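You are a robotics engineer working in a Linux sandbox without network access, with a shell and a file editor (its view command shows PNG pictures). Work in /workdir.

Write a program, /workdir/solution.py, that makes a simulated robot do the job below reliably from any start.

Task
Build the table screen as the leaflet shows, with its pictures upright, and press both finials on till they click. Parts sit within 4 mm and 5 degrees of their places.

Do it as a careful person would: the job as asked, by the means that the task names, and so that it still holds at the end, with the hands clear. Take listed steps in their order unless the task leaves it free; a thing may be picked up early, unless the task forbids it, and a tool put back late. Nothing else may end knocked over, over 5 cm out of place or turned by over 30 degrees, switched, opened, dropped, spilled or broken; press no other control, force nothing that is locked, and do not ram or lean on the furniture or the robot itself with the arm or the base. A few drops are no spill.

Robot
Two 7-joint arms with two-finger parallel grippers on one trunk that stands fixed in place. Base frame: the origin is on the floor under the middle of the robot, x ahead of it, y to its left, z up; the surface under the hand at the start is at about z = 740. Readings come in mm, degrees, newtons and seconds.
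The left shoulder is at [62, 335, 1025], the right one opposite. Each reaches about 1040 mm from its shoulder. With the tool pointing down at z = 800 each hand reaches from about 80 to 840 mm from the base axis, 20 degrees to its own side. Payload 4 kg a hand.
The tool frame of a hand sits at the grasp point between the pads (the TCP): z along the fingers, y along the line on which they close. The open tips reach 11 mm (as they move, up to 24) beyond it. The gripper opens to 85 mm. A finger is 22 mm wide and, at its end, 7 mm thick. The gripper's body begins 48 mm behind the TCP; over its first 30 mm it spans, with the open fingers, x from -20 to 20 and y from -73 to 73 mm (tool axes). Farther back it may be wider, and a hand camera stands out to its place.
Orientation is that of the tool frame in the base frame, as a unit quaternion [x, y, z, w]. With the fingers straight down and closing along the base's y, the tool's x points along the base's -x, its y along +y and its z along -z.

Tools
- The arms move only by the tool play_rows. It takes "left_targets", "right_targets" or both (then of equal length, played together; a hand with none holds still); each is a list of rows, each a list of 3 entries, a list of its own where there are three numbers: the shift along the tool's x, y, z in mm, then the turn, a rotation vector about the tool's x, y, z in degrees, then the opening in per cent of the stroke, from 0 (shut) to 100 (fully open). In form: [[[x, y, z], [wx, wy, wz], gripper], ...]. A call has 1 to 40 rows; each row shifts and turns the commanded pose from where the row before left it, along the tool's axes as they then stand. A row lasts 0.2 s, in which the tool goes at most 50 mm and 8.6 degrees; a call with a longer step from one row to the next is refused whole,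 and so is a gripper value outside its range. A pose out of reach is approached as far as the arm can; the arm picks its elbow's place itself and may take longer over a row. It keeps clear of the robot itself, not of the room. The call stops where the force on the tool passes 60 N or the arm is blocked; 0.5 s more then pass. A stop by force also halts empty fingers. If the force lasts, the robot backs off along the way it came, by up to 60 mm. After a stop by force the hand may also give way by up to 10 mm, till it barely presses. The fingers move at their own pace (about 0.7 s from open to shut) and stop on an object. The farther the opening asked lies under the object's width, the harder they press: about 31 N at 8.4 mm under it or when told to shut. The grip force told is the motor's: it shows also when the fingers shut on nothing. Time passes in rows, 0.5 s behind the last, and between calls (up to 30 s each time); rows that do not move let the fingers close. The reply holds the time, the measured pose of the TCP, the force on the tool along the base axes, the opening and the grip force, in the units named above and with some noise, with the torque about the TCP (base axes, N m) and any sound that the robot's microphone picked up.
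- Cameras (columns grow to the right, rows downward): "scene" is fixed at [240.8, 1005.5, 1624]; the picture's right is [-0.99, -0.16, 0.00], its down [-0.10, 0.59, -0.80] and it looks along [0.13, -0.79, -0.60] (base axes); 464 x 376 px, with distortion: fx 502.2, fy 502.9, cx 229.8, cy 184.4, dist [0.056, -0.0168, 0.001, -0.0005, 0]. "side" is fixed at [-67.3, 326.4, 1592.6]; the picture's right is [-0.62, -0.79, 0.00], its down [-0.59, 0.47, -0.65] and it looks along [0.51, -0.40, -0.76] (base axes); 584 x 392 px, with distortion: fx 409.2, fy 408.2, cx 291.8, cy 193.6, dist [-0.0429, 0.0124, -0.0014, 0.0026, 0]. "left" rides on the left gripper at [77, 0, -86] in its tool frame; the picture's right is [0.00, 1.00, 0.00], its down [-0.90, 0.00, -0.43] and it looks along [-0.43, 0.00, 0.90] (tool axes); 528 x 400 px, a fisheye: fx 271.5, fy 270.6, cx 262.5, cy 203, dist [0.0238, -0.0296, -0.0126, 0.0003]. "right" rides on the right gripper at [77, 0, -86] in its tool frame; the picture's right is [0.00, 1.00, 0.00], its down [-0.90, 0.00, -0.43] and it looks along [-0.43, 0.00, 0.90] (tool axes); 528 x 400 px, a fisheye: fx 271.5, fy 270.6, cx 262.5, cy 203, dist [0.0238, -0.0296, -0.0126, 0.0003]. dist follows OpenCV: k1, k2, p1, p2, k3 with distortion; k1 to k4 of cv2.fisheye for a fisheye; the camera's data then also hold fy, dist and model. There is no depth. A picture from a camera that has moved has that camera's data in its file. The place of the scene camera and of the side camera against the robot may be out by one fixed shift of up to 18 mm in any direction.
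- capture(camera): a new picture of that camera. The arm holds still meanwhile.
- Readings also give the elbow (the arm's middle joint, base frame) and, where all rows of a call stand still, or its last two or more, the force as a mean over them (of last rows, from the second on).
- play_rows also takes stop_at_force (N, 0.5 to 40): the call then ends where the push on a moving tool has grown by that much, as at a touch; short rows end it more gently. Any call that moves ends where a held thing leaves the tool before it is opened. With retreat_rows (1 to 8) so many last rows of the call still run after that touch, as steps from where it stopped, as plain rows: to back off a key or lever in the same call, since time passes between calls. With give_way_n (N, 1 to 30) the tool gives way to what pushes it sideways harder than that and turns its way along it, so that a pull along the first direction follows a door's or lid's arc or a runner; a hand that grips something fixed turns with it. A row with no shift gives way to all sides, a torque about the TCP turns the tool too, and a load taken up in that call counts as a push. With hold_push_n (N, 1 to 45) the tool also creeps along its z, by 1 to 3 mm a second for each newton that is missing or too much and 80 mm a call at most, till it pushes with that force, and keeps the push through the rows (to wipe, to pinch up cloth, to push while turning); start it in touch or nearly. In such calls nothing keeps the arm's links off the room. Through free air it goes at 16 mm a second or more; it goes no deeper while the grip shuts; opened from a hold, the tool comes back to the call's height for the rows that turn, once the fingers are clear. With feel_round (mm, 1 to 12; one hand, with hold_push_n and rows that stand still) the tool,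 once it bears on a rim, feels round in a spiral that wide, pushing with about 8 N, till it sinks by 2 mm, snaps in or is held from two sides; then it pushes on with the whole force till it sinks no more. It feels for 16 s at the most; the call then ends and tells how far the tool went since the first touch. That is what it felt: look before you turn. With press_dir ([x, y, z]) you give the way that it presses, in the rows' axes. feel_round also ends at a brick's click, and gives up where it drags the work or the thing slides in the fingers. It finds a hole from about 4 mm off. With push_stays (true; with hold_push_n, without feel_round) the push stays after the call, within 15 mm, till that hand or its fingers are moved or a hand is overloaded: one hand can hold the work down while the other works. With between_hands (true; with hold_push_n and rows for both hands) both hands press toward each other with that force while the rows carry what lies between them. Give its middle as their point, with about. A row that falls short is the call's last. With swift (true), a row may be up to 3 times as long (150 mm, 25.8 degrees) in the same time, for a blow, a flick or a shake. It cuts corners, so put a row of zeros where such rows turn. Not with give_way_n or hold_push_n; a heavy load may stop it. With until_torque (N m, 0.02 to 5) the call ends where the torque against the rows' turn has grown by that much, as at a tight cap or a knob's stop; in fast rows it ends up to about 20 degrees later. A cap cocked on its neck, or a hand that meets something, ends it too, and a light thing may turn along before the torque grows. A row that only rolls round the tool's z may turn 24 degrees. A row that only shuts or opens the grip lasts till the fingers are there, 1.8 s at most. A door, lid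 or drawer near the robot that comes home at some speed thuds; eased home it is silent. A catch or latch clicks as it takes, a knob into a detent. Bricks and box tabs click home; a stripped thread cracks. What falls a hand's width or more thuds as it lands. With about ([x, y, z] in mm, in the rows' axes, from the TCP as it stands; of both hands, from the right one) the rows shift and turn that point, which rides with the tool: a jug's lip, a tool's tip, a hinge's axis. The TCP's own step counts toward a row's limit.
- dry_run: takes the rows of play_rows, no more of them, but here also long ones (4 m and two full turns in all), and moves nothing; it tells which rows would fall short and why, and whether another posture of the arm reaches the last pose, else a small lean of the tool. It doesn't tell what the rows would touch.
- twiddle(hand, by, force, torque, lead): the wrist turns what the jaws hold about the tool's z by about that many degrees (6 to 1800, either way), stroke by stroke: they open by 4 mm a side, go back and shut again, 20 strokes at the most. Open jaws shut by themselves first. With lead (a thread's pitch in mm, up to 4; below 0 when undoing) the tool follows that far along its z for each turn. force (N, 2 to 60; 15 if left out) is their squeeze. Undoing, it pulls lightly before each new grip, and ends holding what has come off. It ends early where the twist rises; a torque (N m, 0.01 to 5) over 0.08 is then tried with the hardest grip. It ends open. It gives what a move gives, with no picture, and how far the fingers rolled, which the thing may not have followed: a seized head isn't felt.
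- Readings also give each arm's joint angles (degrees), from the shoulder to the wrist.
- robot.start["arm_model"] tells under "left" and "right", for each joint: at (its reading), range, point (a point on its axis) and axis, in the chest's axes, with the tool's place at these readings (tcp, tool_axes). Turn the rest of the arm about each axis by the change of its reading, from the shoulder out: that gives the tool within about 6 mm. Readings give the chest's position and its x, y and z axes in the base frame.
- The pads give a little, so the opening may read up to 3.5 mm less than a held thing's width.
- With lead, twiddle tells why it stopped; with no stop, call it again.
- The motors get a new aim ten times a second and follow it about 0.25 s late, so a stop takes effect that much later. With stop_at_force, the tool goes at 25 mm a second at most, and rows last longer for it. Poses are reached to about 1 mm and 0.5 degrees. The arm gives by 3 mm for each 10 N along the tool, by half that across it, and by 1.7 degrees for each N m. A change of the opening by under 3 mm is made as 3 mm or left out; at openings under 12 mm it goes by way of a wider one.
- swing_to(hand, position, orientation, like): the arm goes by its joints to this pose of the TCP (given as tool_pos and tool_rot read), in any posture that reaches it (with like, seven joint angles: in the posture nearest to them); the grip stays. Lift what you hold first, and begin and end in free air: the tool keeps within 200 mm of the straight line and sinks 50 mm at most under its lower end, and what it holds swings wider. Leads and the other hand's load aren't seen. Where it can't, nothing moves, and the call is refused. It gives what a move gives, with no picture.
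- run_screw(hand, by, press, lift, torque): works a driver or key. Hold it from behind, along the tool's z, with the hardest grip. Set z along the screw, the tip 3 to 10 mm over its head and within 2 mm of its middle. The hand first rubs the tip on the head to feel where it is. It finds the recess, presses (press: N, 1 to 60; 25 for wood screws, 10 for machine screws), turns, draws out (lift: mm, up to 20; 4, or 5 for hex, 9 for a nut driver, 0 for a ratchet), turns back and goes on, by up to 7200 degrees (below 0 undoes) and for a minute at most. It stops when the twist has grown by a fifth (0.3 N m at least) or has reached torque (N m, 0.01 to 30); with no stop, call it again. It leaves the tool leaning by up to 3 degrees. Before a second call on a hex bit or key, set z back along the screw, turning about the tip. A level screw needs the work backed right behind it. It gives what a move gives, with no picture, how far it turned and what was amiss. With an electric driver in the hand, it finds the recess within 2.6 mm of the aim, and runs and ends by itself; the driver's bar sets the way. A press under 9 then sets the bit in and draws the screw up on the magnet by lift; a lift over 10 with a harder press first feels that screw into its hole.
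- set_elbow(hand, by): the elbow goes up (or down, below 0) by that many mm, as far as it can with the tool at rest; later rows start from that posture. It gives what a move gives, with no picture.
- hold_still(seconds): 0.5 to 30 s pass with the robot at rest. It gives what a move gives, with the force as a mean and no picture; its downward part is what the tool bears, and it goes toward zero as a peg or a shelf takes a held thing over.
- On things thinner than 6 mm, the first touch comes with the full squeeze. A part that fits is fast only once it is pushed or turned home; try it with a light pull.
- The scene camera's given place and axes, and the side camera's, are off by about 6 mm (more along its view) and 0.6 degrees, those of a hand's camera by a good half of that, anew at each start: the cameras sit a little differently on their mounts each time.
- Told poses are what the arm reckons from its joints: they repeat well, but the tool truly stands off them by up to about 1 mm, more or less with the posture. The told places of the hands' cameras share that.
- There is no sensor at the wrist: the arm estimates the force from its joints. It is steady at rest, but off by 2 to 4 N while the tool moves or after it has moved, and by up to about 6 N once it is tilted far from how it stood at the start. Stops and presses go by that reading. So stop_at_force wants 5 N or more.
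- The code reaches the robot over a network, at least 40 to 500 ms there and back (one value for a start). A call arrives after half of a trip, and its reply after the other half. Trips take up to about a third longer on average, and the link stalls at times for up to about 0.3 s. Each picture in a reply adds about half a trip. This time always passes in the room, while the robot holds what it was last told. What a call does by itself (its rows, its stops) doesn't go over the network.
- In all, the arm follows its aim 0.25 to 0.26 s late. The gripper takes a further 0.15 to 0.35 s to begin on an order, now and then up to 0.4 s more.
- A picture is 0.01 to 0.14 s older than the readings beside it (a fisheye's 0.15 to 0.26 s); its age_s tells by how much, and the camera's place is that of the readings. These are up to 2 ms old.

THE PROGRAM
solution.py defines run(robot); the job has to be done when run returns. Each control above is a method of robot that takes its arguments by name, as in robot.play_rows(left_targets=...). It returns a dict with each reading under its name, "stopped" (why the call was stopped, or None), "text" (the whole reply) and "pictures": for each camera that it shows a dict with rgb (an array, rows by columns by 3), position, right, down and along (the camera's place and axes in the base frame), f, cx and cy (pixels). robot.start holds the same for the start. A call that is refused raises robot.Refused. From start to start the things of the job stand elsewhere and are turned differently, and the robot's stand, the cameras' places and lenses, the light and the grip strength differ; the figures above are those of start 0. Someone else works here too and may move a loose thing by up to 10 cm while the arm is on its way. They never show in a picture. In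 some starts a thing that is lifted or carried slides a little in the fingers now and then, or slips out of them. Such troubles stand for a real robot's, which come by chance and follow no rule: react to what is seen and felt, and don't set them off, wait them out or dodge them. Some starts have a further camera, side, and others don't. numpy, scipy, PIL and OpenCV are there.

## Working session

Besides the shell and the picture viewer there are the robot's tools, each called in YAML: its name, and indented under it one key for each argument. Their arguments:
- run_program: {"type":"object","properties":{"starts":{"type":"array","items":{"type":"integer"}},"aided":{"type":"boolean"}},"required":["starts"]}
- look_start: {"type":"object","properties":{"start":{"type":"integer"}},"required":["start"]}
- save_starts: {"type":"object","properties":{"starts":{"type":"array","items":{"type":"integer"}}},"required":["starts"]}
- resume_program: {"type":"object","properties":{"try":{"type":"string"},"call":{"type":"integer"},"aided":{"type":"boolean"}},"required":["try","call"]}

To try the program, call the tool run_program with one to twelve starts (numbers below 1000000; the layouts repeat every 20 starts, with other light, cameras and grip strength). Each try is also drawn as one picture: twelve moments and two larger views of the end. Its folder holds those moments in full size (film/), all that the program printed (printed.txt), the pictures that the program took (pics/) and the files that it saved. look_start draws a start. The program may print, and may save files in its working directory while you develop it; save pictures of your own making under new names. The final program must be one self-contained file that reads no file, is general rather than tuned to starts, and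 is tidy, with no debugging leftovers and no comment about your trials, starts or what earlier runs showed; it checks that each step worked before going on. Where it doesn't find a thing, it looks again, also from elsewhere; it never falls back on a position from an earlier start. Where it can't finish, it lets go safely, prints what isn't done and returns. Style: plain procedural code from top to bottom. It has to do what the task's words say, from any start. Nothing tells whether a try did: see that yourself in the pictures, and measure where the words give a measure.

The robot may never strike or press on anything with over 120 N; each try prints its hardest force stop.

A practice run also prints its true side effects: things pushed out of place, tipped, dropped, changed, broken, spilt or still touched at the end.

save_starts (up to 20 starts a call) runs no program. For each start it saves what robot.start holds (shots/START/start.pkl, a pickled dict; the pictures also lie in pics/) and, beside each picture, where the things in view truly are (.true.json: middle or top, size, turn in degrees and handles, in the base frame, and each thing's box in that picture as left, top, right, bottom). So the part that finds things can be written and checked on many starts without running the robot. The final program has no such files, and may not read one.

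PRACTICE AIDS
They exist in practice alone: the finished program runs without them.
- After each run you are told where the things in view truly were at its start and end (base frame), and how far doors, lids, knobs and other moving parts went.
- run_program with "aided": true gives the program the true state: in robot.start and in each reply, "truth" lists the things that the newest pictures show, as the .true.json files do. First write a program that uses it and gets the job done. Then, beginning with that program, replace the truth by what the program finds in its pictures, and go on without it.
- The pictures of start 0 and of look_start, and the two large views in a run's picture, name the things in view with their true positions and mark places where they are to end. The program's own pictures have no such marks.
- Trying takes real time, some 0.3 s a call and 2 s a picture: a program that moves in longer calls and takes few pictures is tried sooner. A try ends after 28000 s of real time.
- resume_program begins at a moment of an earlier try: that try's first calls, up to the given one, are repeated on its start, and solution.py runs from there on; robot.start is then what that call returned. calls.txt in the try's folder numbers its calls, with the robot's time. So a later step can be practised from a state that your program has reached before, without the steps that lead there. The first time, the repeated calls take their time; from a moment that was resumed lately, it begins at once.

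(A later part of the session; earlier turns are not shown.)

```bash
cd /workdir; cat src/f_building.py
```

```text
# ---------------------------------------------------------------- putting parts in

# The heights over its seat at which each part is first lined up, and at which it meets its counterpart.
ARRIVAL = {"brace": 52, "post": 115, "narrow panel": 197, "middle rail": 157, "plum panel": 143, "top rail": 60, "finial": 42}
MOUTH = {"brace": 13.7, "post": 19.7, "narrow panel": 160, "middle rail": 120, "plum panel": 106, "top rail": 22.5, "finial": 10.5}
# The hand cannot follow these two all the way between the posts; they slide the rest down their grooves.
SLIDES_DOWN = {"narrow panel": 50, "middle rail": 35}
# How far a part may be from its supposed pose between the pads, and in its seat.
IN_THE_FINGERS = np.array([3, 0.2, 3, 0.3, 5, 0.2])
IN_ITS_SEAT = np.array([0.3, 0.3, 0.2, 0.2, 0.2, 0.2])
BETWEEN_CAMERAS = np.array([2, 2, 2, 0.15, 0.15, 0.15])
PADS = shift(z=14)


def lowest_lift(kind, pose, width, others):
    """How near to its seat the hand can bring a part without touching anything, or None if not near enough."""
    def free(lift):
        return all(clearance(hand_at(shift(z=lift) @ pose, opening), others) > (4 if kind in SLIDES_DOWN else 2.5)
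                   for opening in (width + 12, width))

    lowest = SLIDES_DOWN.get(kind, 0)
    if not all(free(lowest + more) for more in (0, 10, 20)):
        return None
    for step in (8, 2):
        while lowest >= step and free(lowest - step):
            lowest -= step
    return lowest


def way_to_seat(hand, item, seat, grasp):
    """Of the seat's like poses, the one in which this hand best puts the part in; the drop that is left
    and how awkward it all is. None if the hand cannot do it."""
    kind, others, base, ways = item["kind"], things_about(item), the_base()["pose"], []
    seats = [] if grasp["rough"] else [seat @ same for same in ALIKE.get(kind, [turn()])]
    for way in sorted(seats, key=lambda one: (base @ one @ grasp["pose"])[:3, 2] @ [-0.5, SIDE[hand], 0]):
        pose = base @ way @ grasp["pose"]
        if len(ways) == 3 or pose[2, 2] > 0.3 or clearance(hand_at(way_in(pose)[-1], grasp["width"] + 12), others) < 3:
            continue
        drop, failures = lowest_lift(kind, pose, grasp["width"], others), count_near(pose, failed_seatings[hand])
        if drop is not None and failures < 3:
            effort = strain(hand, [shift(z=ARRIVAL[kind]) @ pose, *way_in(shift(z=drop) @ pose)[::4]], others)
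            if effort < np.inf:
                ways.append((way, drop, effort + drop / 4 + 3 * failures))
    return min(ways, key=lambda way: way[2], default=None)


def takeovers(giver, item, seat, hold):
    """The grasps in which the other hand could take a part from this hold and then seat it."""
    def apart(first, second):
        return distance_between(first, second, 3) > 2.5

    giving = hand_at(hold["pose"], hold["width"] + 12)
    for grasp in [] if hold["rough"] else grasps(item["kind"]):
        taking = hand_at(grasp["pose"], grasp["width"] + 12)
        if (apart(hand_at(hold["pose"], hold["width"]), hand_at(grasp["pose"], grasp["width"]))
                and all(apart(giving, dict(taking, pose=pose)) for pose in way_in(grasp["pose"]))
                and all(apart(taking, dict(giving, pose=pose)) for pose in way_in(hold["pose"])[1:])
                and way_to_seat(OTHER[giver], item, seat, grasp)):
            yield grasp


def ways_to_take(item, holds):
    return [(grasp["cost"] + extra, hand, grasp) for extra, hand in zip((0, 4), hands_for(item)) for grasp in holds]


def direct_grasp(item, seat):
    """The best (hand, grasp, opening) for taking a part and seating it without a change of hold, or None."""
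    best, least = None, np.inf
    for cost, hand, grasp in ways_to_take(item, grasps(item["kind"])):
        room = cost < least and room_to_take(hand, item, grasp)
        way = room and cost + room[1] < least and way_to_seat(hand, item, seat, grasp)
        if way and cost + room[1] + way[2] < least:
            best, least = (hand, grasp, room[0]), cost + room[1] + way[2]
    return best


def open_grasps(item, holds):
    """Some (hand, grasp, opening) with which a part can be taken, the best first."""
    rooms = ((cost, hand, grasp, room_to_take(hand, item, grasp)) for cost, hand, grasp in ways_to_take(item, holds))
    found = islice((one for one in rooms if one[3]), 40)
    return [(hand, grasp, room[0]) for _, hand, grasp, room in sorted(found, key=lambda one: one[0] + 3 * one[3][1])]


def choose_grasp(item, seat):
    """A direct grasp; else one from which the other hand can take over; else any that is good for moving the part."""
    choice = direct_grasp(item, seat)
    if choice:
        return choice
    choices = open_grasps(item, grasps(item["kind"]))
    for hand, grasp, opening in choices[:8]:
        if next(takeovers(hand, item, seat, grasp), None):
            return hand, grasp, opening
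    choices = [one for one in choices if grasp_pose(item, one[1])[2, 2] < -0.98] or open_grasps(item, pinches(item))
    if not choices:
        raise Trouble(f"there is no way to take the {item['kind']}")
    return choices[0]


def watching_poses(hand, point, across):
    """Poses from which this hand's camera sees a point, best from along a level line through it."""
    poses = []
    for swerve in range(0, 360, 20):
        for elevation, cost in ((28, 0), (42, 1), (14, 1.5), (55, 3)):
            towards_eye = carry(turn(z=heading(across) + swerve) @ turn(y=-elevation), X)
            for distance in (200, 250, 310):
                for roll in (0, 90, -90, 180):
                    camera = frame(point + distance * towards_eye, -towards_eye, UP) @ turn(z=roll) @ turn(x=-6)
                    pose = camera @ arms[hand]["fingers"]
                    away = np.linalg.norm(wrist_at(pose) - arms[hand]["points"][1] - [250, 0, 0])
                    poses.append((cost + 5 * np.sin(np.radians(swerve)) ** 2 + distance / 40 + abs(roll) / 180
                                  + max(0, away - 250) / 60, pose))
    return [pose for _, pose in sorted(poses, key=lambda pair: pair[0])]


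def watch(robot, hand, item, point, coming):
    """Brings the free hand to where it sees the held part meet its counterpart, clear of the poses to come."""
    holder, others = OTHER[hand], obstacles(hand)
    others += [hand_at(pose, arms[holder]["width"] + 12) for pose in coming]
    points = carry(item["pose"], item["shape"]["points"][::3])
    points = points[np.argsort(np.linalg.norm(points - point, axis=1))[:len(points) * 2 // 3]]
    points = np.vstack([points, points - [0, 0, 30]])
    blockers = [one for one in things_about(item) if one["kind"] != "base"] + [hand_at(where(holder), arms[holder]["width"])]
    arms[hand]["offset"] = None
    if arms[hand]["opening"] < 85:
        set_opening(robot, hand, 85.0)
    for most_hidden, most_strain in ((0.25, 3), (0.25, 9), (0.5, 9)):
        tried = 0
        for pose in watching_poses(hand, point, where(holder)[:3, 1]):
            if tried == 6 or SIDE[hand] * (wrist_at(pose) - wrist_at(where(holder)))[1] < 40:
                continue
            eye = (pose @ inverse(arms[hand]["fingers"]))[:3, 3]
            hidden = cast(eye, unit(points - eye), blockers)[0] < np.linalg.norm(points - eye, axis=1) - 12
            if hidden.mean() < most_hidden and clearance_along(hand, [pose], others) > 20 and strain(
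                    hand, [pose], others) < most_strain:
                if travel(robot, hand, pose):
                    return
                tried += 1
        park(robot, hand)
    raise Trouble(f"the {hand} hand finds no place to watch from")


def fit_frame(views, rounds, loose=(), between=BETWEEN_CAMERAS):
    """Fits the base with its parts and the second camera, and with them some (part, pivot, spread) that have play."""
    whole = [the_base()] + seated()
    freedoms = [([item], pivot, spread) for item, pivot, spread in loose]
    freedoms += [(whole, the_base()["pose"], [2, 2, 0.5, 0.08, 0.08, 1]), (views[1:], None, between)]
    items = whole + [item for item, _, _ in loose if not among(item, whole)]
    return fit(views, items, scene + [view["gripper"] for view in views], freedoms, rounds)


def look_at_frame(robot, hand):
    """Both hands' views, with the base and its parts found in them as this hand's camera sees the world.

    As long as the watching hand stays where it is, so does the small offset between the two cameras."""
    views, watcher = look(robot, hand, OTHER[hand]), arms[OTHER[hand]]
    for _ in range(3):
        supposed, told = the_base()["pose"], views[1]["pose"]
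        set_base(supposed)
        if watcher["offset"] is None:
            shares = fit_frame(views, ((9, 6, 4), (3, 2)))
        else:
            views[1]["pose"] = told @ watcher["offset"]
            shares = fit_frame(views, ((4, 3), (2, 2)), between=BETWEEN_CAMERAS / 4)
        if max(shares[0], np.mean(sorted(shares)[-3:])) > (0.38 if watcher["offset"] is None else 0.5):
            if watcher["offset"] is None:
                watcher["offset"] = inverse(told) @ views[1]["pose"]
            return views
        set_base(supposed)
        views = [corrected(view) for view in views]
        if watcher["offset"] is None and not find_base(views, around(the_base(), 260)):
            break
        watcher["offset"] = None
    raise Trouble("the base is not where it was")


def between_pads(hand, pose):
    """The pose nearest to this one that a part can take by sliding and turning between the pads."""
    pads, first = where(hand) @ PADS, inverse(PADS) @ arms[hand]["first grip"]
    return pads @ nudge(step_between(pads, pose @ inverse(first)) * [1, 0, 1, 0, 1, 0]) @ first


def measure_in_hand(robot, hand, item):
    """Learns where the frame is and how the part sits in the fingers. Tells whether that is much as supposed."""
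    views, arm = look_at_frame(robot, hand), arms[hand]
    pads, supposed = where(hand) @ PADS, between_pads(hand, where(hand) @ arm["grip"])
    slides = [(0, down, 0) for down in (0, 7, 14, 21, 28, -7)]
    wider = list(product((0, 5, -5), (0, 7, 14, 21, 28, -7, -14, -21, -28), (0,))) + list(
        product((0,), (0, 7, 14, 21), (10, -10, 22, -22)))
    for changes in (slides, wider):
        guesses = [pads @ shift(x, 0, z) @ turn(y=angle) @ inverse(pads) @ supposed for x, z, angle in changes]
        share = best_of(views, item, guesses, (pads, IN_THE_FINGERS))
        if share > 0.58:
            break
    if share < 0.3:
        item["pose"] = supposed
        raise Trouble(f"the {item['kind']} cannot be made out in the hand")
    item["pose"] = between_pads(hand, item["pose"])
    fit_frame(views, ((3, 2, 2),), [(item, pads, IN_THE_FINGERS)] + [(part, None, IN_ITS_SEAT) for part in seated()],
              BETWEEN_CAMERAS / 4)
    arm["grip"] = inverse(where(hand)) @ item["pose"]
    distance, angle = gap(inverse(supposed) @ pads, inverse(item["pose"]) @ pads)
    return distance < 7 and angle < 10


def over_seat(seat, lift):
    """The pose of a part so high over its seat. What goes between or onto the posts follows their lean."""
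    base, posts = the_base()["pose"], [part for part in seated() if part["kind"] == "post"]
    if len(posts) < 2:
        return shift(z=lift) @ base @ seat
    level = min(seat[2, 3] + lift - 33, 180) * UP
    due = np.array([carry(post["seat"], level) for post in posts])
    lean = np.array([carry(inverse(base) @ post["pose"], level) for post in posts]) - due
    slope = (lean[1] - lean[0]) / (due[1, 0] - due[0, 0])
    x, y, _ = lean.mean(0) + slope * seat[0, 3] + seat[:3, 3]
    return base @ shift(x, y, lift) @ turn(z=np.degrees(slope[1])) @ shift(-seat[0, 3]) @ seat


def tool_over(hand, seat, lift, aside=np.eye(4)):
    return over_seat(seat, lift) @ aside @ inverse(arms[hand]["grip"])


def misfit(item, pose):
    """How far the part's foot is from that of a pose, across and upward, and by what angle it is turned."""
    offset = item["pose"][:3, 3] - pose[:3, 3]
    angle = np.degrees(np.arccos(min(1.0, item["pose"][2, 2]))) if item["kind"] == "finial" else gap(item["pose"], pose)[1]
    return np.linalg.norm(offset[:2]), offset[2], angle


def half_length(item):
    return 80 if item["shape"]["half"][0] > 50 else 8


def slant(item):
    """How far the ends of the part's foot are above and below its middle."""
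    return half_length(item) * abs(item["pose"][2, 0])


def height_left(item, seat):
    """How far the higher end of the part's foot is over its seat."""
    return misfit(item, the_base()["pose"] @ seat)[1] + slant(item)


def line_up(robot, hand, item, seat, lift, aside=np.eye(4)):
    """Holds the part over its seat and corrects the hand till the pictures show it there."""
    for _ in range(4):
        if not measure_in_hand(robot, hand, item):
            raise Trouble(f"the {item['kind']} has slid in the fingers")
        across, up, angle = misfit(item, over_seat(seat, lift))
        if across > 20:
            raise Trouble("the base has been moved")
        go(robot, hand, tool_over(hand, seat, lift, aside), 4, stop_at_force=10)
        if across < 3 and abs(up) < 4 and angle < (5 if item["kind"] == "finial" else 2):
            return
    raise Trouble(f"the {item['kind']} does not line up")


def enter(robot, hand, item, seat):
    """Lowers the part a little way into its counterpart. Where it meets the rim, it tries again beside, in a spiral."""
    kind, mouth = item["kind"], MOUTH[item["kind"]]
    for attempt in range(16):
        radius = 0.6 * np.sqrt(max(0, attempt - 1))
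        twist = min(1.5, np.degrees(radius / half_length(item))) * np.sin(1.7 * attempt)
        aside = shift(*carry(turn(z=137.5 * attempt), radius * X)) @ turn(z=twist)
        line_up(robot, hand, item, seat, mouth + 6, aside)
        move(robot, hand, tool_over(hand, seat, mouth - 6, aside), 1.5, stop_at_force=7)
        if height_left(item, seat) < mouth - 3:
            measure_in_hand(robot, hand, item)
            if height_left(item, seat) < mouth - 3:
                return
        lower_end = misfit(item, over_seat(seat, 0))[1] - slant(item)
        go(robot, hand, shift(z=max(8, mouth + 6 - lower_end)) @ aimed(hand), 3)
    raise Trouble(f"the {kind} does not find its way in")


def slide_home(robot, hand, item, seat, drop):
    for force in (8, 14, 20):
        move(robot, hand, tool_over(hand, seat, drop or -1.5), 2, stop_at_force=force)
        if height_left(item, seat) < drop + 2.5:
            return
        measure_in_hand(robot, hand, item)


def press_till_click(robot, hand, item, seat):
    for _ in range(3):
        move(robot, hand, tool_over(hand, seat, -7), 0.7, stop_at_force=35)
        if clicked():
            return
        measure_in_hand(robot, hand, item)
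        if height_left(item, seat) < 1:
            return
    raise Trouble("the finial does not click")


def check_seat(robot, hand, item, seat):
    item["pose"] = the_base()["pose"] @ seat
    if not sits_in(look_at_frame(robot, hand), item, seat):
        raise Trouble(f"the {item['kind']} does not sit in its place")


def seat_part(robot, hand, item, seat, drop):
    """Takes the held part to its seat, puts it in, lets go and looks whether it sits."""
    kind, seated_pose = item["kind"], the_base()["pose"] @ seat @ inverse(arms[hand]["grip"])
    lifts = [ARRIVAL[kind], 69, MOUTH[kind] + 6] if kind == "post" else [ARRIVAL[kind], MOUTH[kind] + 6]
    watched = over_seat(seat, MOUTH[kind] + (55 if kind == "post" else 10))[:3, 3]
    coming = way_in(tool_over(hand, seat, drop))[::4]
    failed_seatings[hand].append(seated_pose)
    reach(robot, hand, tool_over(hand, seat, ARRIVAL[kind]), coming)
    watch(robot, OTHER[hand], item, watched, coming)
    sounds.clear()
    try:
        for lift, lower in zip(lifts, lifts[1:]):
            line_up(robot, hand, item, seat, lift)
            go(robot, hand, tool_over(hand, seat, lower), 3, stop_at_force=8)
        enter(robot, hand, item, seat)
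        if kind == "finial":
            press_till_click(robot, hand, item, seat)
        else:
            slide_home(robot, hand, item, seat, drop)
    except Trouble:
        if arms[hand]["held"] and height_left(item, seat) < ARRIVAL[kind]:
            move(robot, hand, shift(z=ARRIVAL[kind] - height_left(item, seat)) @ aimed(hand), 3, stop_at_force=10)
        raise
    failed_seatings[hand].pop()
    let_go(robot, hand, rise=12)
    check_seat(robot, hand, item, seat)


def meeting_poses(giver, item, grasp):
    """Poses of a held part at which both hands can hold it, leaning in from their own sides."""
    taker, hold, others = OTHER[giver], inverse(arms[giver]["grip"]), things_about(item)
    own, new = hold[:3, 2], grasp["pose"][:3, 2]
    between = frame((hold[:3, 3] + grasp["pose"][:3, 3]) / 2, own + new, own - new)
    for z, y, x, yaw, lean in product((860, 950, 1060), (0, 130, -130, 250, -250), (520, 440, 600), (0, 30, -30), (0, 25)):
        pose = shift(x, y, z) @ turn(z=yaw) @ turn(y=-lean) @ frame((0, 0, 0), -Z, Y if giver == "right" else -Y) @ inverse(between)
        giving, taking = (way_in(pose @ one)[::4] for one in (hold, grasp["pose"]))
        if clearance(dict(item, pose=pose), others) < 30 or min(clearance(hand_at(one, 50), others) for one in giving + taking) < 30:
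            continue
        joints = next(postures(giver, giving, others), None)
        if joints is not None and strain(giver, giving, others) + strain(taker, taking, others + limbs(giver, joints)) < 5:
            yield pose


def hand_over(robot, giver, item, seat):
    """Passes the part to the other hand in a grasp that is good for seating it. Tells whether there was one."""
    taker = OTHER[giver]
    for grasp in islice(takeovers(giver, item, seat, present_grasp(giver)), 6):
        pose = next(meeting_poses(giver, item, grasp), None)
        if pose is None:
            continue
        giving = way_in(pose @ inverse(arms[giver]["grip"]))[::4]
        reach(robot, giver, giving[0], giving[1:])
        set_opening(robot, taker, grasp["width"] + 12)
        taking = item["pose"] @ grasp["pose"]
        if not travel(robot, taker, taking @ shift(z=-1.6 * STAND_OFF), [taking]):
            park(robot, taker)
            if not travel(robot, taker, taking @ shift(z=-1.6 * STAND_OFF), [taking]):
                raise Trouble(f"the {taker} hand cannot get at the {item['kind']}")
        for back in (STAND_OFF, STAND_OFF - 20):
            go(robot, taker, item["pose"] @ grasp["pose"] @ shift(z=-back), 10, stop_at_force=10)
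            views = look(robot, taker, giver)
            if fit(views, [item], scene + [view["gripper"] for view in views], [
                    ([item], where(giver) @ PADS, [3, 1.2, 3, 3, 5, 3]), (views[1:], None, BETWEEN_CAMERAS)])[0] < 0.3:
                raise Trouble(f"the {item['kind']} cannot be made out in the hand")
            arms[giver]["grip"] = inverse(where(giver)) @ item["pose"]
        close_on(robot, taker, item, grasp, item["pose"] @ grasp["pose"])
        let_go(robot, giver)
        go(robot, giver, aimed(giver) @ shift(z=-50), 15)
        return True
    return False


def fit_part(robot, kind, seat):
    """Gets a part of this kind into a hand that can seat it, and seats it."""
    for _ in range(5):
        if holder():
            hand = holder()
            item, grasp = arms[hand]["held"], present_grasp(hand)
        else:
            loose = [item for item in of_kind(kind) if "seat" not in item]
            if not loose:
                raise Trouble(f"no {kind} is to be seen")
            in_the_way = [item for item in loose if clearance(item, [the_base()] + seated()) < 10]
            item = next((item for item in in_the_way or loose if direct_grasp(item, seat)), (in_the_way or loose)[0])
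            hand, grasp = pick_up(robot, item, lambda: choose_grasp(item, seat))
        way = way_to_seat(hand, item, seat, grasp)
        if way:
            seat_part(robot, hand, item, *way[:2])
            return
        if grasp["rough"] or not hand_over(robot, hand, item, seat):
            lay_down(robot, hand, lambda: direct_grasp(item, seat))
    raise Trouble(f"no hand can bring the {kind} to its seat")


def build(robot):
    """Works through the leaflet; after a mishap it looks afresh and goes on from what it sees."""
    mishaps, must_look = 0, True
    while len(seated()) < len(SEATS) and mishaps < 10:
        done = len(seated())
        try:
            if must_look:
                survey(robot, (0, 0, 25, -25)[mishaps % 4])
            else:
                fit_part(robot, *SEATS[done])
            mishaps, must_look = mishaps * (len(seated()) == done), False
        except (Trouble, robot.Refused) as trouble:
            print(f"Trying again: {trouble}")
            mishaps += 1
            must_look = must_look or holder() is None or mishaps % 3 == 0


def finish(robot):
    """Leaves both hands empty and clear of the work."""
    for hand in HANDS:
        try:
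            if arms[hand]["held"]:
                lay_down(robot, hand, lambda: True)
            park(robot, hand)
        except (Trouble, robot.Refused) as trouble:
            print(f"While clearing away: {trouble}")


def run(robot):
    set_up_arms(robot.start)
    views = [make_view(robot.start["pictures"][hand], hand, where(hand), arms[hand]["width"]) for hand in HANDS]
    for view in views:
        learn_table_looks(view)
    scene[:] = [thing("table", shift(z=TABLE)), thing("mast", shift(z=TABLE)), find_wall(views[1])]
    build(robot)
    finish(robot)
    missing = [kind for kind, _ in SEATS[len(seated()):]]
    print(f"Not done: {', '.join(missing)}" if missing else "The screen is built.")
```

```bash
cd /workdir; cat tools/build.sh tools/drop.py tools/rec.py tools/dbg.py tools/why.py tools/evalr.py tools/resume.py tools/ed.py tools/calls.py; nproc; free -g
```

```text
#!/bin/bash
# usage: build.sh [extra.py]  -> solution.py with recorder
cd /workdir; cat src/[a-z]_*.py $1 tools/rec.py > solution.py; python3 -m py_compile solution.py && wc -l solution.py


# ---- practice only: lets parts fall on purpose
import random as _rnd
_DROP = {'brace': 0.2, 'post': 0.4, 'narrow panel': 0.6, 'middle rail': 0.5, 'plum panel': 0.0, 'top rail': 0.5, 'finial': 0.35}
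_plan = {}
def _planned():
    n = len(seated())
    if n not in _plan:
        g = _rnd.Random(repr((_R.start['left_tool_pos'], _R.start['right_tool_pos'], float(np.asarray(_R.start['pictures']['left']['rgb']).sum()), n)))
        _plan[n] = g.choice(['lift', 'lift', 0, 0, 0.3, 0.5, 0.7, 1]) if g.random() < _DROP[SEATS[n][0]] else None
    return _plan[n]
def _let_fall(robot, hand):
    _say('DROP', arms[hand]['held']['kind'], _planned(), where(hand)[:3, 3].round()); print('DROP', arms[hand]['held']['kind'], _planned())
    _plan[len(seated())] = None
    robot.play_rows(**{hand + '_targets': [[[0, 0, 0], [0, 0, 0], (arms[hand]['width'] + 8) / 0.85]]})
    robot.hold_still(seconds=0.6)
    set_opening(robot, hand, 0)
_swing0, _pick0 = swing, pick_up
def swing(robot, hand, first, second, goal):
    if arms[hand]['held'] and len(seated()) < len(SEATS) and _planned() not in (None, 'lift'):
        f = _planned(); j = first + f * (second - first)
        if f: _swing0(robot, hand, first, j, forward(hand, j)[0])
        _let_fall(robot, hand)
    _swing0(robot, hand, first, second, goal)
def pick_up(robot, item, choose):
    hand, grasp = _pick0(robot, item, choose)
    if _planned() == 'lift': go(robot, hand, shift(z=-18) @ aimed(hand), 5); _let_fall(robot, hand)
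    return hand, grasp


# ---- practice only: record every reply
import pickle as _pk, time as _tm, traceback as _tb, zlib as _zl, base64 as _b64, copy as _cp
_run = run
_NAME = {'base':'screen base','brace':'carved brace','post':'grooved post','plum panel':'plum blossom panel','finial':'brass finial','leaflet':'screen leaflet'}
class _Rec:
    def __init__(s, r): s._r = r; s.start = r.start; s.Refused = r.Refused; s.log = [('start', {}, r.start)]; s.snaps = []; s.truth = []; s.t = 0; s.share = 0
    def __getattr__(s, n):
        def f(**k):
            try: o = getattr(s._r, n)(**k)
            except s.Refused as e: s.log.append((n, k, ('refused', str(e)))); _say('REFUSED', n, e); raise
            s.log.append((n, k, o)); s.t = o.get('time_s', s.t)
            if n != 'capture' and o.get('truth'): s.now = o['truth']
            if n == 'capture': s.truth = (o.get('truth') or []) + (s.truth if s.log[-2][0] == 'capture' else [])
            heard = [l for l in o['text'].split('\n') if not l.startswith(('time_s', 'left', 'right', 'chest')) and l.strip()] if n != 'capture' else []
            if o.get('stopped') or heard: _say('stop:', o.get('stopped'), heard, [o.get(h + '_ft_force') for h in HANDS])
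            return o
        return f
def _say(*a):
    with open('notes.txt', 'a') as f: print(f'[{len(_R.log) - 1} t{_R.t:.0f}]', *a, file=f)
def _show(tag, hand, *names):
    o = _R.log[-1][2]
    print(tag, round(_R.t), np.round(arms[hand]['pose'][:3, 3], 1), arms[hand]['force'], (o.get('stopped') or '')[:17], [l[:90] for l in o['text'].split('\n') if not l.startswith(('time_s', 'left', 'right', 'chest', 'stopped')) and l.strip()] or '', end=' ')
    for n in names:
        c = [t for t in _R.now if t['name'] == _NAME.get(n, n)]
        if c:
            t = min(c, key=lambda t: np.linalg.norm((arms[hand]['pose'][:3, 3] - t['centre']) * [1, 1, .2])); print('|', n[:4], *[int(v) for v in t['centre']], 'y', int(t['yaw']), 't', t['tilt'], 'foot', int(t['foot_top_z'][0] - 773), end=' ')
    print()
def _state():
    sc = [{k: v for k, v in i.items() if k != 'shape'} for i in scene]
    ar = {h: dict(a, held=next((n for n, i in enumerate(scene) if i is a['held']), None)) for h, a in arms.items()}
    return _cp.deepcopy((sc, ar))
def _restore(st):
    scene[:] = [dict(i, shape=SHAPES[i['kind']]) for i in st[0]]
    for h, a in st[1].items(): arms[h] = dict(a, held=None if a['held'] is None else scene[a['held']])
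def _err(it):
    c = [t for t in _R.truth if t['name'] == _NAME.get(it['kind'], it['kind'])]
    if not c: return ''
    p = middle_of(it); t = min(c, key=lambda t: np.linalg.norm(p - t['centre']))
    ax = it['pose'][:3, 2] if it['kind'] == 'finial' else it['pose'][:3, 0]
    per = 180 if it['kind'] in ALIKE and it['kind'] != 'finial' else 360
    off = 90 if it['kind'] in ('leaflet', 'post board', 'panel board', 'brace') else 0
    return f"E{np.round(p - t['centre'], 1)} y{(heading(ax) - t['yaw'] - off + per / 2) % per - per / 2:.1f} t{np.degrees(np.arccos(min(1, it['pose'][2, 2]))):.1f}/{t['tilt']}"
def _wrap(name, after=None):
    f = globals().get(name)
    if f is None: return
    def g(robot, *a, **k):
        idx = lambda x: ('item', next((n for n, i in enumerate(scene) if i is x), None)) if isinstance(x, dict) and 'shape' in x else None if callable(x) else x
        _R.snaps.append((name, len(_R.log) - 1, [idx(x) for x in a], _state()))
        old = [x['pose'] if isinstance(x, dict) and 'shape' in x else None for x in a]
        try: r = f(robot, *a, **k)
        except Trouble as e: _say(name, 'TROUBLE', e); raise
        try:
            if after: after(r, old, *a)
        except Exception as e: _say('REC ERROR', name, repr(e))
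        return r
    globals()[name] = g
def _after_item(tag):
    def after(r, old, hand, item, *a):
        _say(tag, hand[0], item['kind'], np.round(np.array(r if r is not None else 0, float), 2), round(_R.share, 2), 'd', np.round(step_between(old[1] @ shift(*item['shape']['middle']), item['pose'] @ shift(*item['shape']['middle'])), 1), _err(item), ('| base ' + _err(the_base()) + ''.join(' p' + str(np.round(carry(inverse(the_base()['pose']) @ p['pose'], 175 * UP) - carry(p['seat'], 175 * UP), 1)[:2]) for p in seated() if p['kind'] == 'post')) if tag in ('meas', 'seat') else '')
    return after
_wrap('measure_in_hand', _after_item('meas')); _wrap('check_seat', _after_item('seat')); _wrap('look_around', lambda r, old, item: _after_item('around')(0, [0] + old, '-', item)); _wrap('look_closely', _after_item('close')); _wrap('fit_part'); _wrap('hand_over', lambda r, *a: _say('HAND OVER', r)); _wrap('lay_down', lambda *a: _say('LAID DOWN')); _wrap('seat_part'); _wrap('close_on', lambda r, o, h, i, g, *a: _say('grip', h[0], i['kind'], arms[h]['width'], 'cost', g['cost']))
_bo, _bm = best_of, best_match
def best_of(*a): _R.share = _bo(*a); return _R.share
def best_match(*a):
    r = _bm(*a); _R.share = r['share'] if r else 0; return r
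_wrap('survey', lambda *a: _say('survey', [(i['kind'][:8], round(i.get('share', 0), 2)) for i in scene[3:]]))
def run(robot):
    global _R
    np.set_printoptions(precision=2, suppress=True, linewidth=250, legacy='1.25')
    r = _R = _Rec(robot); t = _tm.time()
    try:
        if '_RESUME' in globals():
            _restore(_pk.loads(_b64.b64decode(_RESUME))); take_readings(r.start)
            for _a in arms.values(): _a['aim'] = _a['pose']
            globals().get('experiment', build)(r)
        else: _run(r)
    except Exception: _tb.print_exc(limit=-3)
    finally:
        for e in r.log:
            if isinstance(e[2], dict) and e[0] != 'start':
                for p in e[2].get('pictures', {}).values(): p['rgb'] = None
        _pk.dump(r.log, open('log.pkl', 'wb')); _pk.dump(r.snaps, open('snaps.pkl', 'wb')); print('real', round(_tm.time() - t), 'cpu', round(_tm.process_time()), 'sim', r.t)
import sys,glob,pickle,types,time,os
import numpy as np
from PIL import Image,ImageDraw
np.set_printoptions(precision=2,suppress=True,linewidth=200)
def source():
    return ''.join(open(f).read() for f in sorted(glob.glob('/workdir/src/[a-z]_*.py')))
def module():
    m=types.ModuleType('sol'); open('/tmp/sol_src.py','w').write(source()); exec(compile(source(),'/tmp/sol_src.py','exec'),m.__dict__); return m
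def draw(m,view,items,others,scale=2,crop=None,margin=25,gain=1.0):
    im=Image.fromarray(np.clip(view['rgb']*gain,0,255).astype(np.uint8)); im=im.resize((im.width*scale,im.height*scale),Image.BICUBIC); d=ImageDraw.Draw(im); allp=[]
    for it in items:
        e=m.outline(view,it,others)
        if not len(e['points']): continue
        T=m.inverse(view['pose'])@it['pose']; q,n,f,off=m.find_edges(view,e,T,2); p=m.to_pixels(view,m.carry(T,e['points'])); allp.append(p)
        for a,ok,o in zip((p+.5)*scale,f,off):
            c=(0,255,0) if ok and abs(o)<.8 else (255,255,0) if ok else (255,0,255); d.rectangle([a[0]-.5,a[1]-.5,a[0]+.5,a[1]+.5],fill=c)
    if crop is True and allp:
        p=np.vstack(allp); crop=(max(0,p[:,0].min()-margin),max(0,p[:,1].min()-margin),min(528,p[:,0].max()+margin),min(400,p[:,1].max()+margin))
    if crop and crop is not True: im=im.crop([int(c*scale) for c in crop])
    return im.rotate(180)
def pack(ims,out='/workdir/v/a.png',width=1800):
    x=y=h=0; pos=[]
    for im in ims:
        if x+im.width>width and x: x=0;y+=h+2;h=0
        pos.append((x,y)); x+=im.width+2; h=max(h,im.height)
    W=Image.new('RGB',(max(p[0]+i.width for p,i in zip(pos,ims)),y+h))
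    for p,im in zip(pos,ims): W.paste(im,p)
    W.save(out)
def oldview(m,f,width=85.1):
    r=pickle.load(open(f,'rb')); h=list(r['pictures'])[0]; T=m.shift(*r['pose'][0]); T[:3,:3]=r['pose'][1]
    if 'read' in r: width=r['read'][h+'_gripper_width']
    v=m.make_view(r['pictures'][h],h,T,width); v['r']=r; return v
def rundir(s,lo=8,hi=10):
    return sorted(d for d in glob.glob(f'/workdir/runs/*_start{s}') if lo<=int(os.path.basename(d)[:3])<=hi)[-1]
def load_run(m,d):
    """views (with 'truth','call') of a recorded run"""
    L=pickle.load(open(d+'/log.pkl','rb')); st=L[0][2]; m.set_up_arms(st); V=[]
    files=sorted(f for f in glob.glob(d+'/pics/*.png') if not os.path.basename(f).startswith('000')); k=0
    first=[]
    for h in m.HANDS:
        a=m.arms[h]; v=m.make_view(st['pictures'][h],h,a['pose'],a['width']); v['reading']=a['pose']; v['call']=0; first.append(v)
    for i,(n,kw,o) in enumerate(L[1:],1):
        if not isinstance(o,dict): continue
        if n=='capture':
            h=kw['camera']; p=dict(o['pictures'][h]); p['rgb']=np.array(Image.open(files[k]).convert('RGB')); k+=1
            if h not in m.HANDS: continue
            a=m.arms[h]; v=m.make_view(p,h,a['pose'],a['width']); v['reading']=a['pose']; v['truth']=o.get('truth'); v['call']=i; V.append(v)
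        elif 'left_tool_pos' in o: m.take_readings(o)
    return L,first,V
import copy,json
NAME={'base':'screen base','brace':'carved brace','post':'grooved post','plum panel':'plum blossom panel','finial':'brass finial','leaflet':'screen leaflet'}
class Run:
    """replays measure / look_closely snapshots offline"""
    def __init__(s,m,d):
        s.m=m; s.d='/workdir/runs/'+d; s.L=pickle.load(open(s.d+'/log.pkl','rb')); s.S=pickle.load(open(s.d+'/snaps.pkl','rb'))
        s.Refused=RuntimeError
        caps=[i for i,e in enumerate(s.L) if e[0]=='capture' and isinstance(e[2],dict)]
        s.files={}
        fs=sorted(f for f in glob.glob(s.d+'/pics/*.png') if not os.path.basename(f).startswith('000'))
        for i in caps:
            f=f"{s.d}/pics/{i:03d}_{s.L[i][1]['camera']}.png"
            s.files[i]=f
        if not all(os.path.exists(f) for f in s.files.values()): s.files=dict(zip(caps,fs))
    def restore(s,snap):
        m=s.m; st=copy.deepcopy(snap[3]); m.scene[:]=[dict(i,shape=m.SHAPES[i['kind']]) for i in st[0]]
        for h,a in st[1].items(): m.arms[h]=dict(a,held=None if a['held'] is None else m.scene[a['held']])
        s.i=snap[1]
        return [m.scene[a[1]] if isinstance(a,tuple) and a[:1]==('item',) and a[1] is not None else a for a in snap[2]]
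    def hold_still(s,**k):
        s.i+=1; assert s.L[s.i][0]=='hold_still',s.L[s.i][0]; s.truth=s.L[s.i][2].get('truth') or []; return s.L[s.i][2]
    def capture(s,camera):
        s.i+=1; n,k,o=s.L[s.i]; assert n=='capture' and k['camera']==camera
        p=dict(o['pictures'][camera]); p['rgb']=np.array(Image.open(s.files[s.i]).convert('RGB')); s.truth=s.truth+(o.get('truth') or [])
        return dict(o,pictures={camera:p})
    def snaps(s,name,call=None): return [x for x in s.S if x[0]==name and (call is None or x[1]<call<=x[1]+3)]
    def true(s,it):
        c=[t for t in s.truth if t['name']==NAME.get(it['kind'],it['kind'])]
        p=s.m.middle_of(it); return min(c,key=lambda t:np.linalg.norm(p-t['centre'])) if c else None
def spy(m):
    if not hasattr(m,'_look'):
        m._look=m.look
        def look(*a): m.VIEWS=m._look(*a); return m.VIEWS
        m.look=look
import sys; sys.path.insert(0,'tools')
from dbg import *
m=module(); R=Run(m,sys.argv[1]); call=int(sys.argv[2])
sn=[x for x in R.S if x[1]>=call][0]; print(sn[0],sn[1]); R.restore(sn)
for it in m.of_kind(sys.argv[3] if len(sys.argv)>3 else 'finial'):
    if 'seat' in it: continue
    if it['kind']=='finial': it["pose"]=m.frame(it["pose"][:3,3],it["pose"][:3,2],np.cross(m.UP,it["pose"][:3,2]))
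    others=m.things_about(it)
    print(m.middle_of(it), it['pose'][:3,2], [(o['kind'],round(m.distance_between(o,it),1),m.carry(m.inverse(o['pose']),m.middle_of(it)),it['pose'][:3,2]@o['pose'][:3,:3]) for o in others if m.distance_between(o,it)<30 and o['kind']!='table'])
    t=time.time(); P=m.pinches(it); print(len(P),time.time()-t)
    for h,g,op in m.open_grasps(it,P)[:4]:
        pose=m.grasp_pose(it,g); print(h,round(g['cost'],1),round(g['width'],1),op,round(m.clearance(m.hand_at(pose,op),others),1),'closing',pose[:3,1]@it['pose'][:3,:3],'tip',m.carry(m.inverse(it['pose'])@pose,m.tip_reach(g['width'])*m.Z))
    try: c=m.choose_grasp(it,m.SEATS[len(m.seated())][1]); print('choice',c[0],c[1]['cost'],c[1]['rough'],time.time()-t)
    except m.Trouble as e: print(e)
"""replays surveys offline: usage evalr.py RUN[:k] ...  (k-th survey, default all)"""
import sys; sys.path.insert(0,'/workdir/tools')
from dbg import *
from multiprocessing import Pool
def views_between(m,R,a,b):
    V=[]; truth=[]
    for i in range(a+1,b+1):
        n,k,o=R.L[i]
        if n=='hold_still':
            R.i=i-1; V+=m.look(R,R.L[i+1][1]['camera']); truth=truth+R.truth
    return V,truth
def one(arg):
    run,*ks=arg.split(':'); m=module(); R=Run(m,run); out=[]
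    S=[(x,(R.S+[(0,len(R.L)-1)])[j+1][1]) for j,x in enumerate(R.S) if x[0]=='survey']
    for k,(sn,end) in enumerate(S):
        if ks and str(k) not in ks: continue
        if k>2 and not ks: break
        R.restore(sn)
        for a in m.arms.values(): a.setdefault('offset',None)
        if m.holder(): continue
        if k==0:
            m.set_up_arms(R.L[0][2])
            for h in m.HANDS: m.learn_table_looks(m.make_view(R.L[0][2]['pictures'][h],h,m.where(h),m.arms[h]['width']))
        V,truth=views_between(m,R,sn[1],end); V=V[:8]
        if os.environ.get('SET'): exec(os.environ['SET'],m.__dict__)
        t=time.time()
        try: m.recognise(V)
        except m.Trouble as e: out.append(f'{run} {k} TROUBLE {e}'); continue
        R.truth=truth; s=f'{run} s{k} {time.time()-t:.0f}s'
        for it in m.scene[3:]:
            if 'seat' in it: continue
            tr=R.true(it); e=np.linalg.norm(m.middle_of(it)-tr['centre']) if tr else -1
            if e>(8 if it['kind']!='leaflet' else 25) or it.get('share',1)<0.5 or (tr and it['kind']!='finial' and abs(np.degrees(np.arccos(min(1,abs(it['pose'][2,2]))))-min(tr['tilt'],180-tr['tilt']))>12): s+=f" | {it['kind']} err {e:.0f} sh {it.get('share',0):.2f}"
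        for kind in dict(m.SEATS):
            d=sum(p==kind for p,_ in m.SEATS)-len(m.of_kind(kind))
            if d: s+=f' | MISSING {d} {kind}'
        out.append(s)
    return out
if __name__=='__main__':
    for o in Pool(2).imap(one,sys.argv[1:]):
        for l in o: print(l,flush=True)
"""resume.py RUN CALL [extra.py]: solution.py that restores the last snapshot at or before CALL"""
import sys,pickle,base64,subprocess
S=pickle.load(open('runs/'+sys.argv[1]+'/snaps.pkl','rb'))
c=int(sys.argv[2]); s=[x for x in S if x[1]<=c][-1]
print('snapshot',s[0],s[1],[a if not hasattr(a,'shape') else 'arr' for a in s[2] if not isinstance(a,(list,dict))])
st=s[3]
txt=(open(sys.argv[3]).read() if len(sys.argv)>3 else '')+"\n_RESUME=%r\n"%base64.b64encode(pickle.dumps(st)).decode()
open('/tmp/extra.py','w').write(txt)
subprocess.run(['tools/build.sh','/tmp/extra.py'])
def sub(p,a,b):
    s=open(p).read(); assert s.count(a)==1,(p,a,s.count(a)); open(p,'w').write(s.replace(a,b))
def cut(p,a,b,new):
    s=open(p).read(); i=s.index(a); j=s.index(b,i) if b else len(s); open(p,'w').write(s[:i]+new+s[j:])
A,B,C,D,E,F=['/workdir/src/'+n for n in('a_shapes.py','b_vision.py','c_motion.py','d_finding.py','e_grasping.py','f_building.py')]
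import sys,pickle,numpy as np
np.set_printoptions(precision=1,suppress=True,linewidth=220)
L=pickle.load(open(sys.argv[1]+'/log.pkl','rb')); a=int(sys.argv[2]); b=int(sys.argv[3]) if len(sys.argv)>3 else len(L)
for i in range(a%len(L),min(b+1,len(L))):
    n,k,o=L[i]
    if not isinstance(o,dict): print(i,n,o); continue
    if n=='capture': print(i,'capture',k['camera']); continue
    h=k.get('hand') or ('left' if 'left_targets' in k else 'right' if 'right_targets' in k else None)
    if not h: print(i,n,o['time_s'],[(o[h+'_gripper_width'],o[h+'_ft_force']) for h in('left','right')]); continue
    rows=k.get(h+'_targets'); d=f"{len(rows)}r {np.sum([r[0] for r in rows],0)} {np.sum([r[1] for r in rows],0)} g{rows[-1][2]:.0f} {({x:v for x,v in k.items() if 'targets' not in x}) or ''}" if rows else np.array(k.get('like',0))
    extra=[l for l in o['text'].split('\n') if not l.startswith(('time_s','left','right','chest')) and l.strip()]
    print(i,n[:5],h[0],o['time_s'],d,'->',np.array(o[h+'_tool_pos']),'F',np.array(o[h+'_ft_force']),'w',o[h+'_gripper_width'],o[h+'_grip_force'],'q',np.round(o[h+'_joint angles']).astype(int),str(extra)[:int(sys.argv[4]) if len(sys.argv)>4 else 160] if extra else '')
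2
               total        used        free      shared  buff/cache   available
Mem:               3           0           3           0           0           3
Swap:              0           0           0
```

```bash
cd /workdir; tail -60 runs/023_start52/notes.txt | cut -c1-220; cat runs/023_start52/printed.txt | tail -30
```

```text
[445 t892] close l plum panel [0.82 0.  ] 0.91 d [-0.7  0.4 -0.   0.   0.   0. ] E[-0.5 -0.8  0. ] y0.4 t0.0/0 
[449 t899] grip l plum panel 5.6 cost 0.0
[457 t912] meas l plum panel 1.0 0.87 d [ 2.   0.2 -0.7  0.1  0.  -0.1] E[-0.2  0.7 -0.1] y-0.1 t0.1/0 | base E[-0.7  0.6 -0.1] y-0.1 t0.1/0 p[-0.2 -0. ] p[0.4 0.4]
[462 t919] meas l plum panel 1.0 0.72 d [ 0.5 -0.2 -1.   0.  -0.3  0. ] E[ 0.2  0.5 -1.6] y-0.1 t0.2/0 | base E[-0.5  0.2  0.3] y-0.2 t0.0/0 p[-0.2 -0.1] p[0.4 0.3]
[467 t924] meas l plum panel 1.0 0.72 d [-0.   0.1  1.1  0.1 -0.  -0. ] E[ 0.6  0.3 -0.7] y-0.1 t0.2/0 | base E[-0.4  0.1  0.2] y-0.1 t0.0/0 p[-0.3 -0.2] p[0.3 0.3]
[475 t944] seat l plum panel 0.0 0.93 d [-0.6  0.6  1.  -0.2  0.2  0. ] E[-0.4  0.8  0.1] y-0.2 t0.0/0 | base E[-0.4  0.7  0.6] y-0.2 t0.0/0 p[0. 0.] p[-0.  0.]
[485 t963] around - top rail 0.0 0.72 d [-0.2 -0.  -0.3 -0.   0.  -0. ] E[-0.   0.9  0.7] y0.1 t91.0/90 
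[489 t982] close l top rail [0.27 0.08] 0.79 d [ 0.1  0.   0.2  0.  -0.1  0. ] E[-0.2  0.7  0.7] y0.0 t91.0/90 
[493 t989] grip l top rail 12.1 cost 15.0
[495 t993] DROP top rail 0 [401. 169. 929.]
[498 t997] hand_over TROUBLE the top rail slipped out of the left hand
[498 t997] fit_part TROUBLE the top rail slipped out of the left hand
[528 t1075] survey [('base', 0), ('brace', 0.87), ('brace', 0.84), ('brace', 0.83), ('brace', 0.94), ('post', 0.83), ('post', 0.89), ('narrow p', 0.73), ('middle r', 0.72), ('plum pan', 0.79), ('leaflet', 0.89), ('post b
[537 t1098] around - top rail 0.0 0.77 d [ 0.5 -0.2  0.   0.  -0.  -0. ] E[0.  0.7 0. ] y0.1 t0.0/0 
[541 t1114] close l top rail [0.39 0.02] 0.85 d [0.1 0.4 0.  0.  0.  0. ] E[-0.3  1.   0. ] y0.1 t0.0/0 
[545 t1121] grip l top rail 22.0 cost 0.0
[554 t1142] meas l top rail 1.0 0.82 d [ 0.4 -0.   0.8 -0.1 -0.1  0. ] E[0.1 1.1 1. ] y-0.1 t0.1/0 | base E[-0.6  0.7  0.9] y-0.2 t0.0/0 p[ 0.  -0.3] p[0.3 0. ]
[559 t1148] meas l top rail 1.0 0.85 d [ 0.5 -0.4 -0.2  0.   0.1  0. ] E[-0.3  0.3  0.6] y-0.1 t0.0/0 | base E[-0.8  0.4  0.8] y-0.2 t0.1/0 p[-0.  -0.1] p[ 0.2 -0.2]
[564 t1153] meas l top rail 1.0 0.86 d [ 0.  -0.1  0.6 -0.  -0.  -0. ] E[0.1 0.3 0. ] y-0.1 t0.1/0 | base E[-0.7  0.5  0.9] y-0.1 t0.1/0 p[-0. -0.] p[ 0.1 -0.2]
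[571 t1164] seat l top rail 0.0 0.89 d [-0.7  0.4 -0.4 -0.  -0.1 -0.1] E[-0.8  0.4  0.1] y-0.2 t0.0/0 | base E[-0.8  0.4  0.7] y-0.2 t0.0/0 p[0. 0.] p[ 0. -0.]
[582 t1188] around - finial 0.0 0.75 d [-0.   0.  -0.6  2.5 -0.  -0. ] E[0.3 0.4 0.3] y-95.4 t89.0/88 
[586 t1208] close r finial [0.05 0.37] 0.78 d [-0.   0.  -0.   0.4  0.  -0. ] E[0.3 0.3 0.3] y-95.8 t89.0/88 
[590 t1215] grip r finial 18.0 cost 2.0
[593 t1224] DROP finial 1 [292. -60. 981.]
[594 t1225] stop: None ['heard: thud, thud, thud, thud'] [[-1.3, -1.7, -0.1], [-1.2, 0.4, -1.8]]
[595 t1226] stop: None ['heard: thud, thud, thud'] [[-1.2, -1.7, 0.0], [-1.2, 0.3, -1.8]]
[596 t1227] seat_part TROUBLE the finial slipped out of the right hand
[596 t1227] fit_part TROUBLE the finial slipped out of the right hand
[623 t1286] survey [('base', 0), ('brace', 0.87), ('brace', 0.84), ('brace', 0.83), ('brace', 0.94), ('post', 0.83), ('post', 0.89), ('narrow p', 0.73), ('middle r', 0.72), ('plum pan', 0.79), ('top rail', 0.7), ('leafle
[632 t1312] around - finial 0.0 0.64 d [-0.7  0.7 -0.6 -5.3 -4.4  0.3] E[0.1 0.2 0.9] y-95.8 t84.6/88 
[636 t1319] close r finial [0.24 0.65] 0.73 d [-0.   0.1 -0.2  0.6 -0.  -0.1] E[-0.1  0.3  0.9] y-96.4 t84.6/88 
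[640 t1325] grip r finial 17.6 cost -8.532062273454585
[645 t1353] LAID DOWN
[654 t1377] around - finial 0.0 0.8 d [ 0.  -0.   0.3  0.3 -0.  -0.2] E[-0.3 -0.3  1.1] y-96.0 t84.7/88 
[661 t1408] close r finial [0.74 0.55] 0.81 d [-0.1 -0.4 -0.6 -0.5  0.   0.1] E[-0.8  0.2  1.1] y-95.4 t84.7/88 
[665 t1414] grip r finial 17.6 cost 1.5
[674 t1436] meas r finial 1.0 0.77 d [ 0.5 -0.8  0.1  0.   3.  -0.1] E[ 0.2 -0.3  0.4] y-160.6 t3.0/3 | base E[ 0.1 -0.6  0.6] y-0.1 t0.0/0 p[-0.8  0.6] p[0.2 0.1]
[679 t1442] meas r finial 1.0 0.68 d [-0.9 -0.1 -0.1 -0.1  3.2 -0.1] E[ 0.7 -2.  -0.5] y-156.0 t3.1/0 | base E[ 0.3 -0.2  0.4] y-0.1 t0.1/0 p[-0.9  0.5] p[0.1 0.1]
[681 t1446] stop: stopped in row 7 (right hand): the force on the tool changed by as much as was asked; the commanded pose now lies on the row's line, as far along as the tool got ["stopped in row 7 (right hand): the for
[685 t1448] meas r finial 1.0 0.66 d [-0.2 -0.2 -0.2  0.  -0.5 -0.2] E[ 1.1 -1.7 -0.8] y13.2 t0.8/3 | base E[ 0.3 -0.5  0.1] y-0.1 t0.1/0 p[-0.7  0.6] p[0.2 0.1]
[687 t1452] stop: stopped in row 8 (right hand): the force on the tool changed by as much as was asked; the commanded pose now lies on the row's line, as far along as the tool got ["stopped in row 8 (right hand): the for
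[691 t1454] meas r finial 1.0 0.67 d [-1.3  0.4 -1.   0.1 -0.1  0. ] E[ 0.8 -3.  -0.7] y83.3 t0.3/3 | base E[ 0.  -0.5  0.1] y-0.1 t0.1/0 p[-0.6  0.6] p[0.2 0.2]
[693 t1458] stop: stopped in row 9 (right hand): the force on the tool changed by as much as was asked; the commanded pose now lies on the row's line, as far along as the tool got ["stopped in row 9 (right hand): the for
[697 t1461] meas r finial 1.0 0.69 d [-0.   0.2  0.  -0.1  1.5 -0.1] E[ 0.8 -2.8 -0.7] y-148.5 t1.4/2 | base E[-0.1 -0.6  0.2] y-0.2 t0.1/0 p[-0.5  0.4] p[0.3 0.2]
[699 t1465] stop: stopped in row 8 (right hand): the force on the tool changed by as much as was asked; the commanded pose now lies on the row's line, as far along as the tool got ["stopped in row 8 (right hand): the for
[703 t1467] meas r finial 1.0 0.7 d [ 1.9 -0.3  0.2  0.1 -0.9  0.2] E[ 0.6 -1.5 -0.4] y14.2 t1.0/3 | base E[ 0.5 -0.4  0.3] y-0.0 t0.0/0 p[-0.7  0.5] p[0.2 0.1]
[708 t1473] meas r finial 1.0 0.61 d [-0.9  0.3  0.2 -0.   4.  -0. ] E[ 0.8 -1.6 -0.2] y-158.8 t4.1/2 | base E[-0.  -0.1  0.2] y-0.1 t0.0/0 p[-0.6  0.4] p[0.2 0.1]
[712 t1479] meas r finial 1.0 0.63 d [ 0.7  0.3 -0.2  0.   7.6 -0.1] E[ 1.1 -1.2 -0.8] y-153.8 t6.7/4 | base E[-0.   0.3 -0. ] y-0.1 t0.1/0 p[-0.2 -0. ] p[0. 0.]
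[713 t1484] stop: None ['heard: snap'] [[-2.1, -1.2, 0.8], [-2.4, -0.5, 12.1]]
[720 t1491] seat r finial 0.0 0.56 d [-4.5  2.5  2.5 -0.6 -1.3 -0.9] E[ 1.6 -0.4 -0.9] y138.3 t0.0/0 | base E[ 0.3 -0.1  0.1] y-0.2 t0.0/0 p[ 0. -0.] p[0. 0.]
[720 t1491] fit_part TROUBLE no finial is to be seen
[721 t1495] survey TROUBLE the right hand has no clear way out
[721 t1495] survey TROUBLE the right hand has no clear way out
[721 t1495] survey TROUBLE the right hand has no clear way out
[721 t1495] survey TROUBLE the right hand has no clear way out
[721 t1495] survey TROUBLE the right hand has no clear way out
[721 t1495] survey TROUBLE the right hand has no clear way out
[721 t1495] survey TROUBLE the right hand has no clear way out
[721 t1495] survey TROUBLE the right hand has no clear way out
[721 t1495] survey TROUBLE the right hand has no clear way out
DROP post 0
Trying again: the post slipped out of the right hand
DROP narrow panel 0.5
Trying again: the narrow panel slipped out of the left hand
DROP top rail 0
Trying again: the top rail slipped out of the left hand
DROP finial 1
Trying again: the finial slipped out of the right hand
Trying again: no finial is to be seen
Trying again: the right hand has no clear way out
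Trying again: the right hand has no clear way out
Trying again: the right hand has no clear way out
Trying again: the right hand has no clear way out
Trying again: the right hand has no clear way out
Trying again: the right hand has no clear way out
Trying again: the right hand has no clear way out
Trying again: the right hand has no clear way out
Trying again: the right hand has no clear way out
While clearing away: the right hand has no clear way out
Not done: finial
real 2295 cpu 139 sim 1495.1
```

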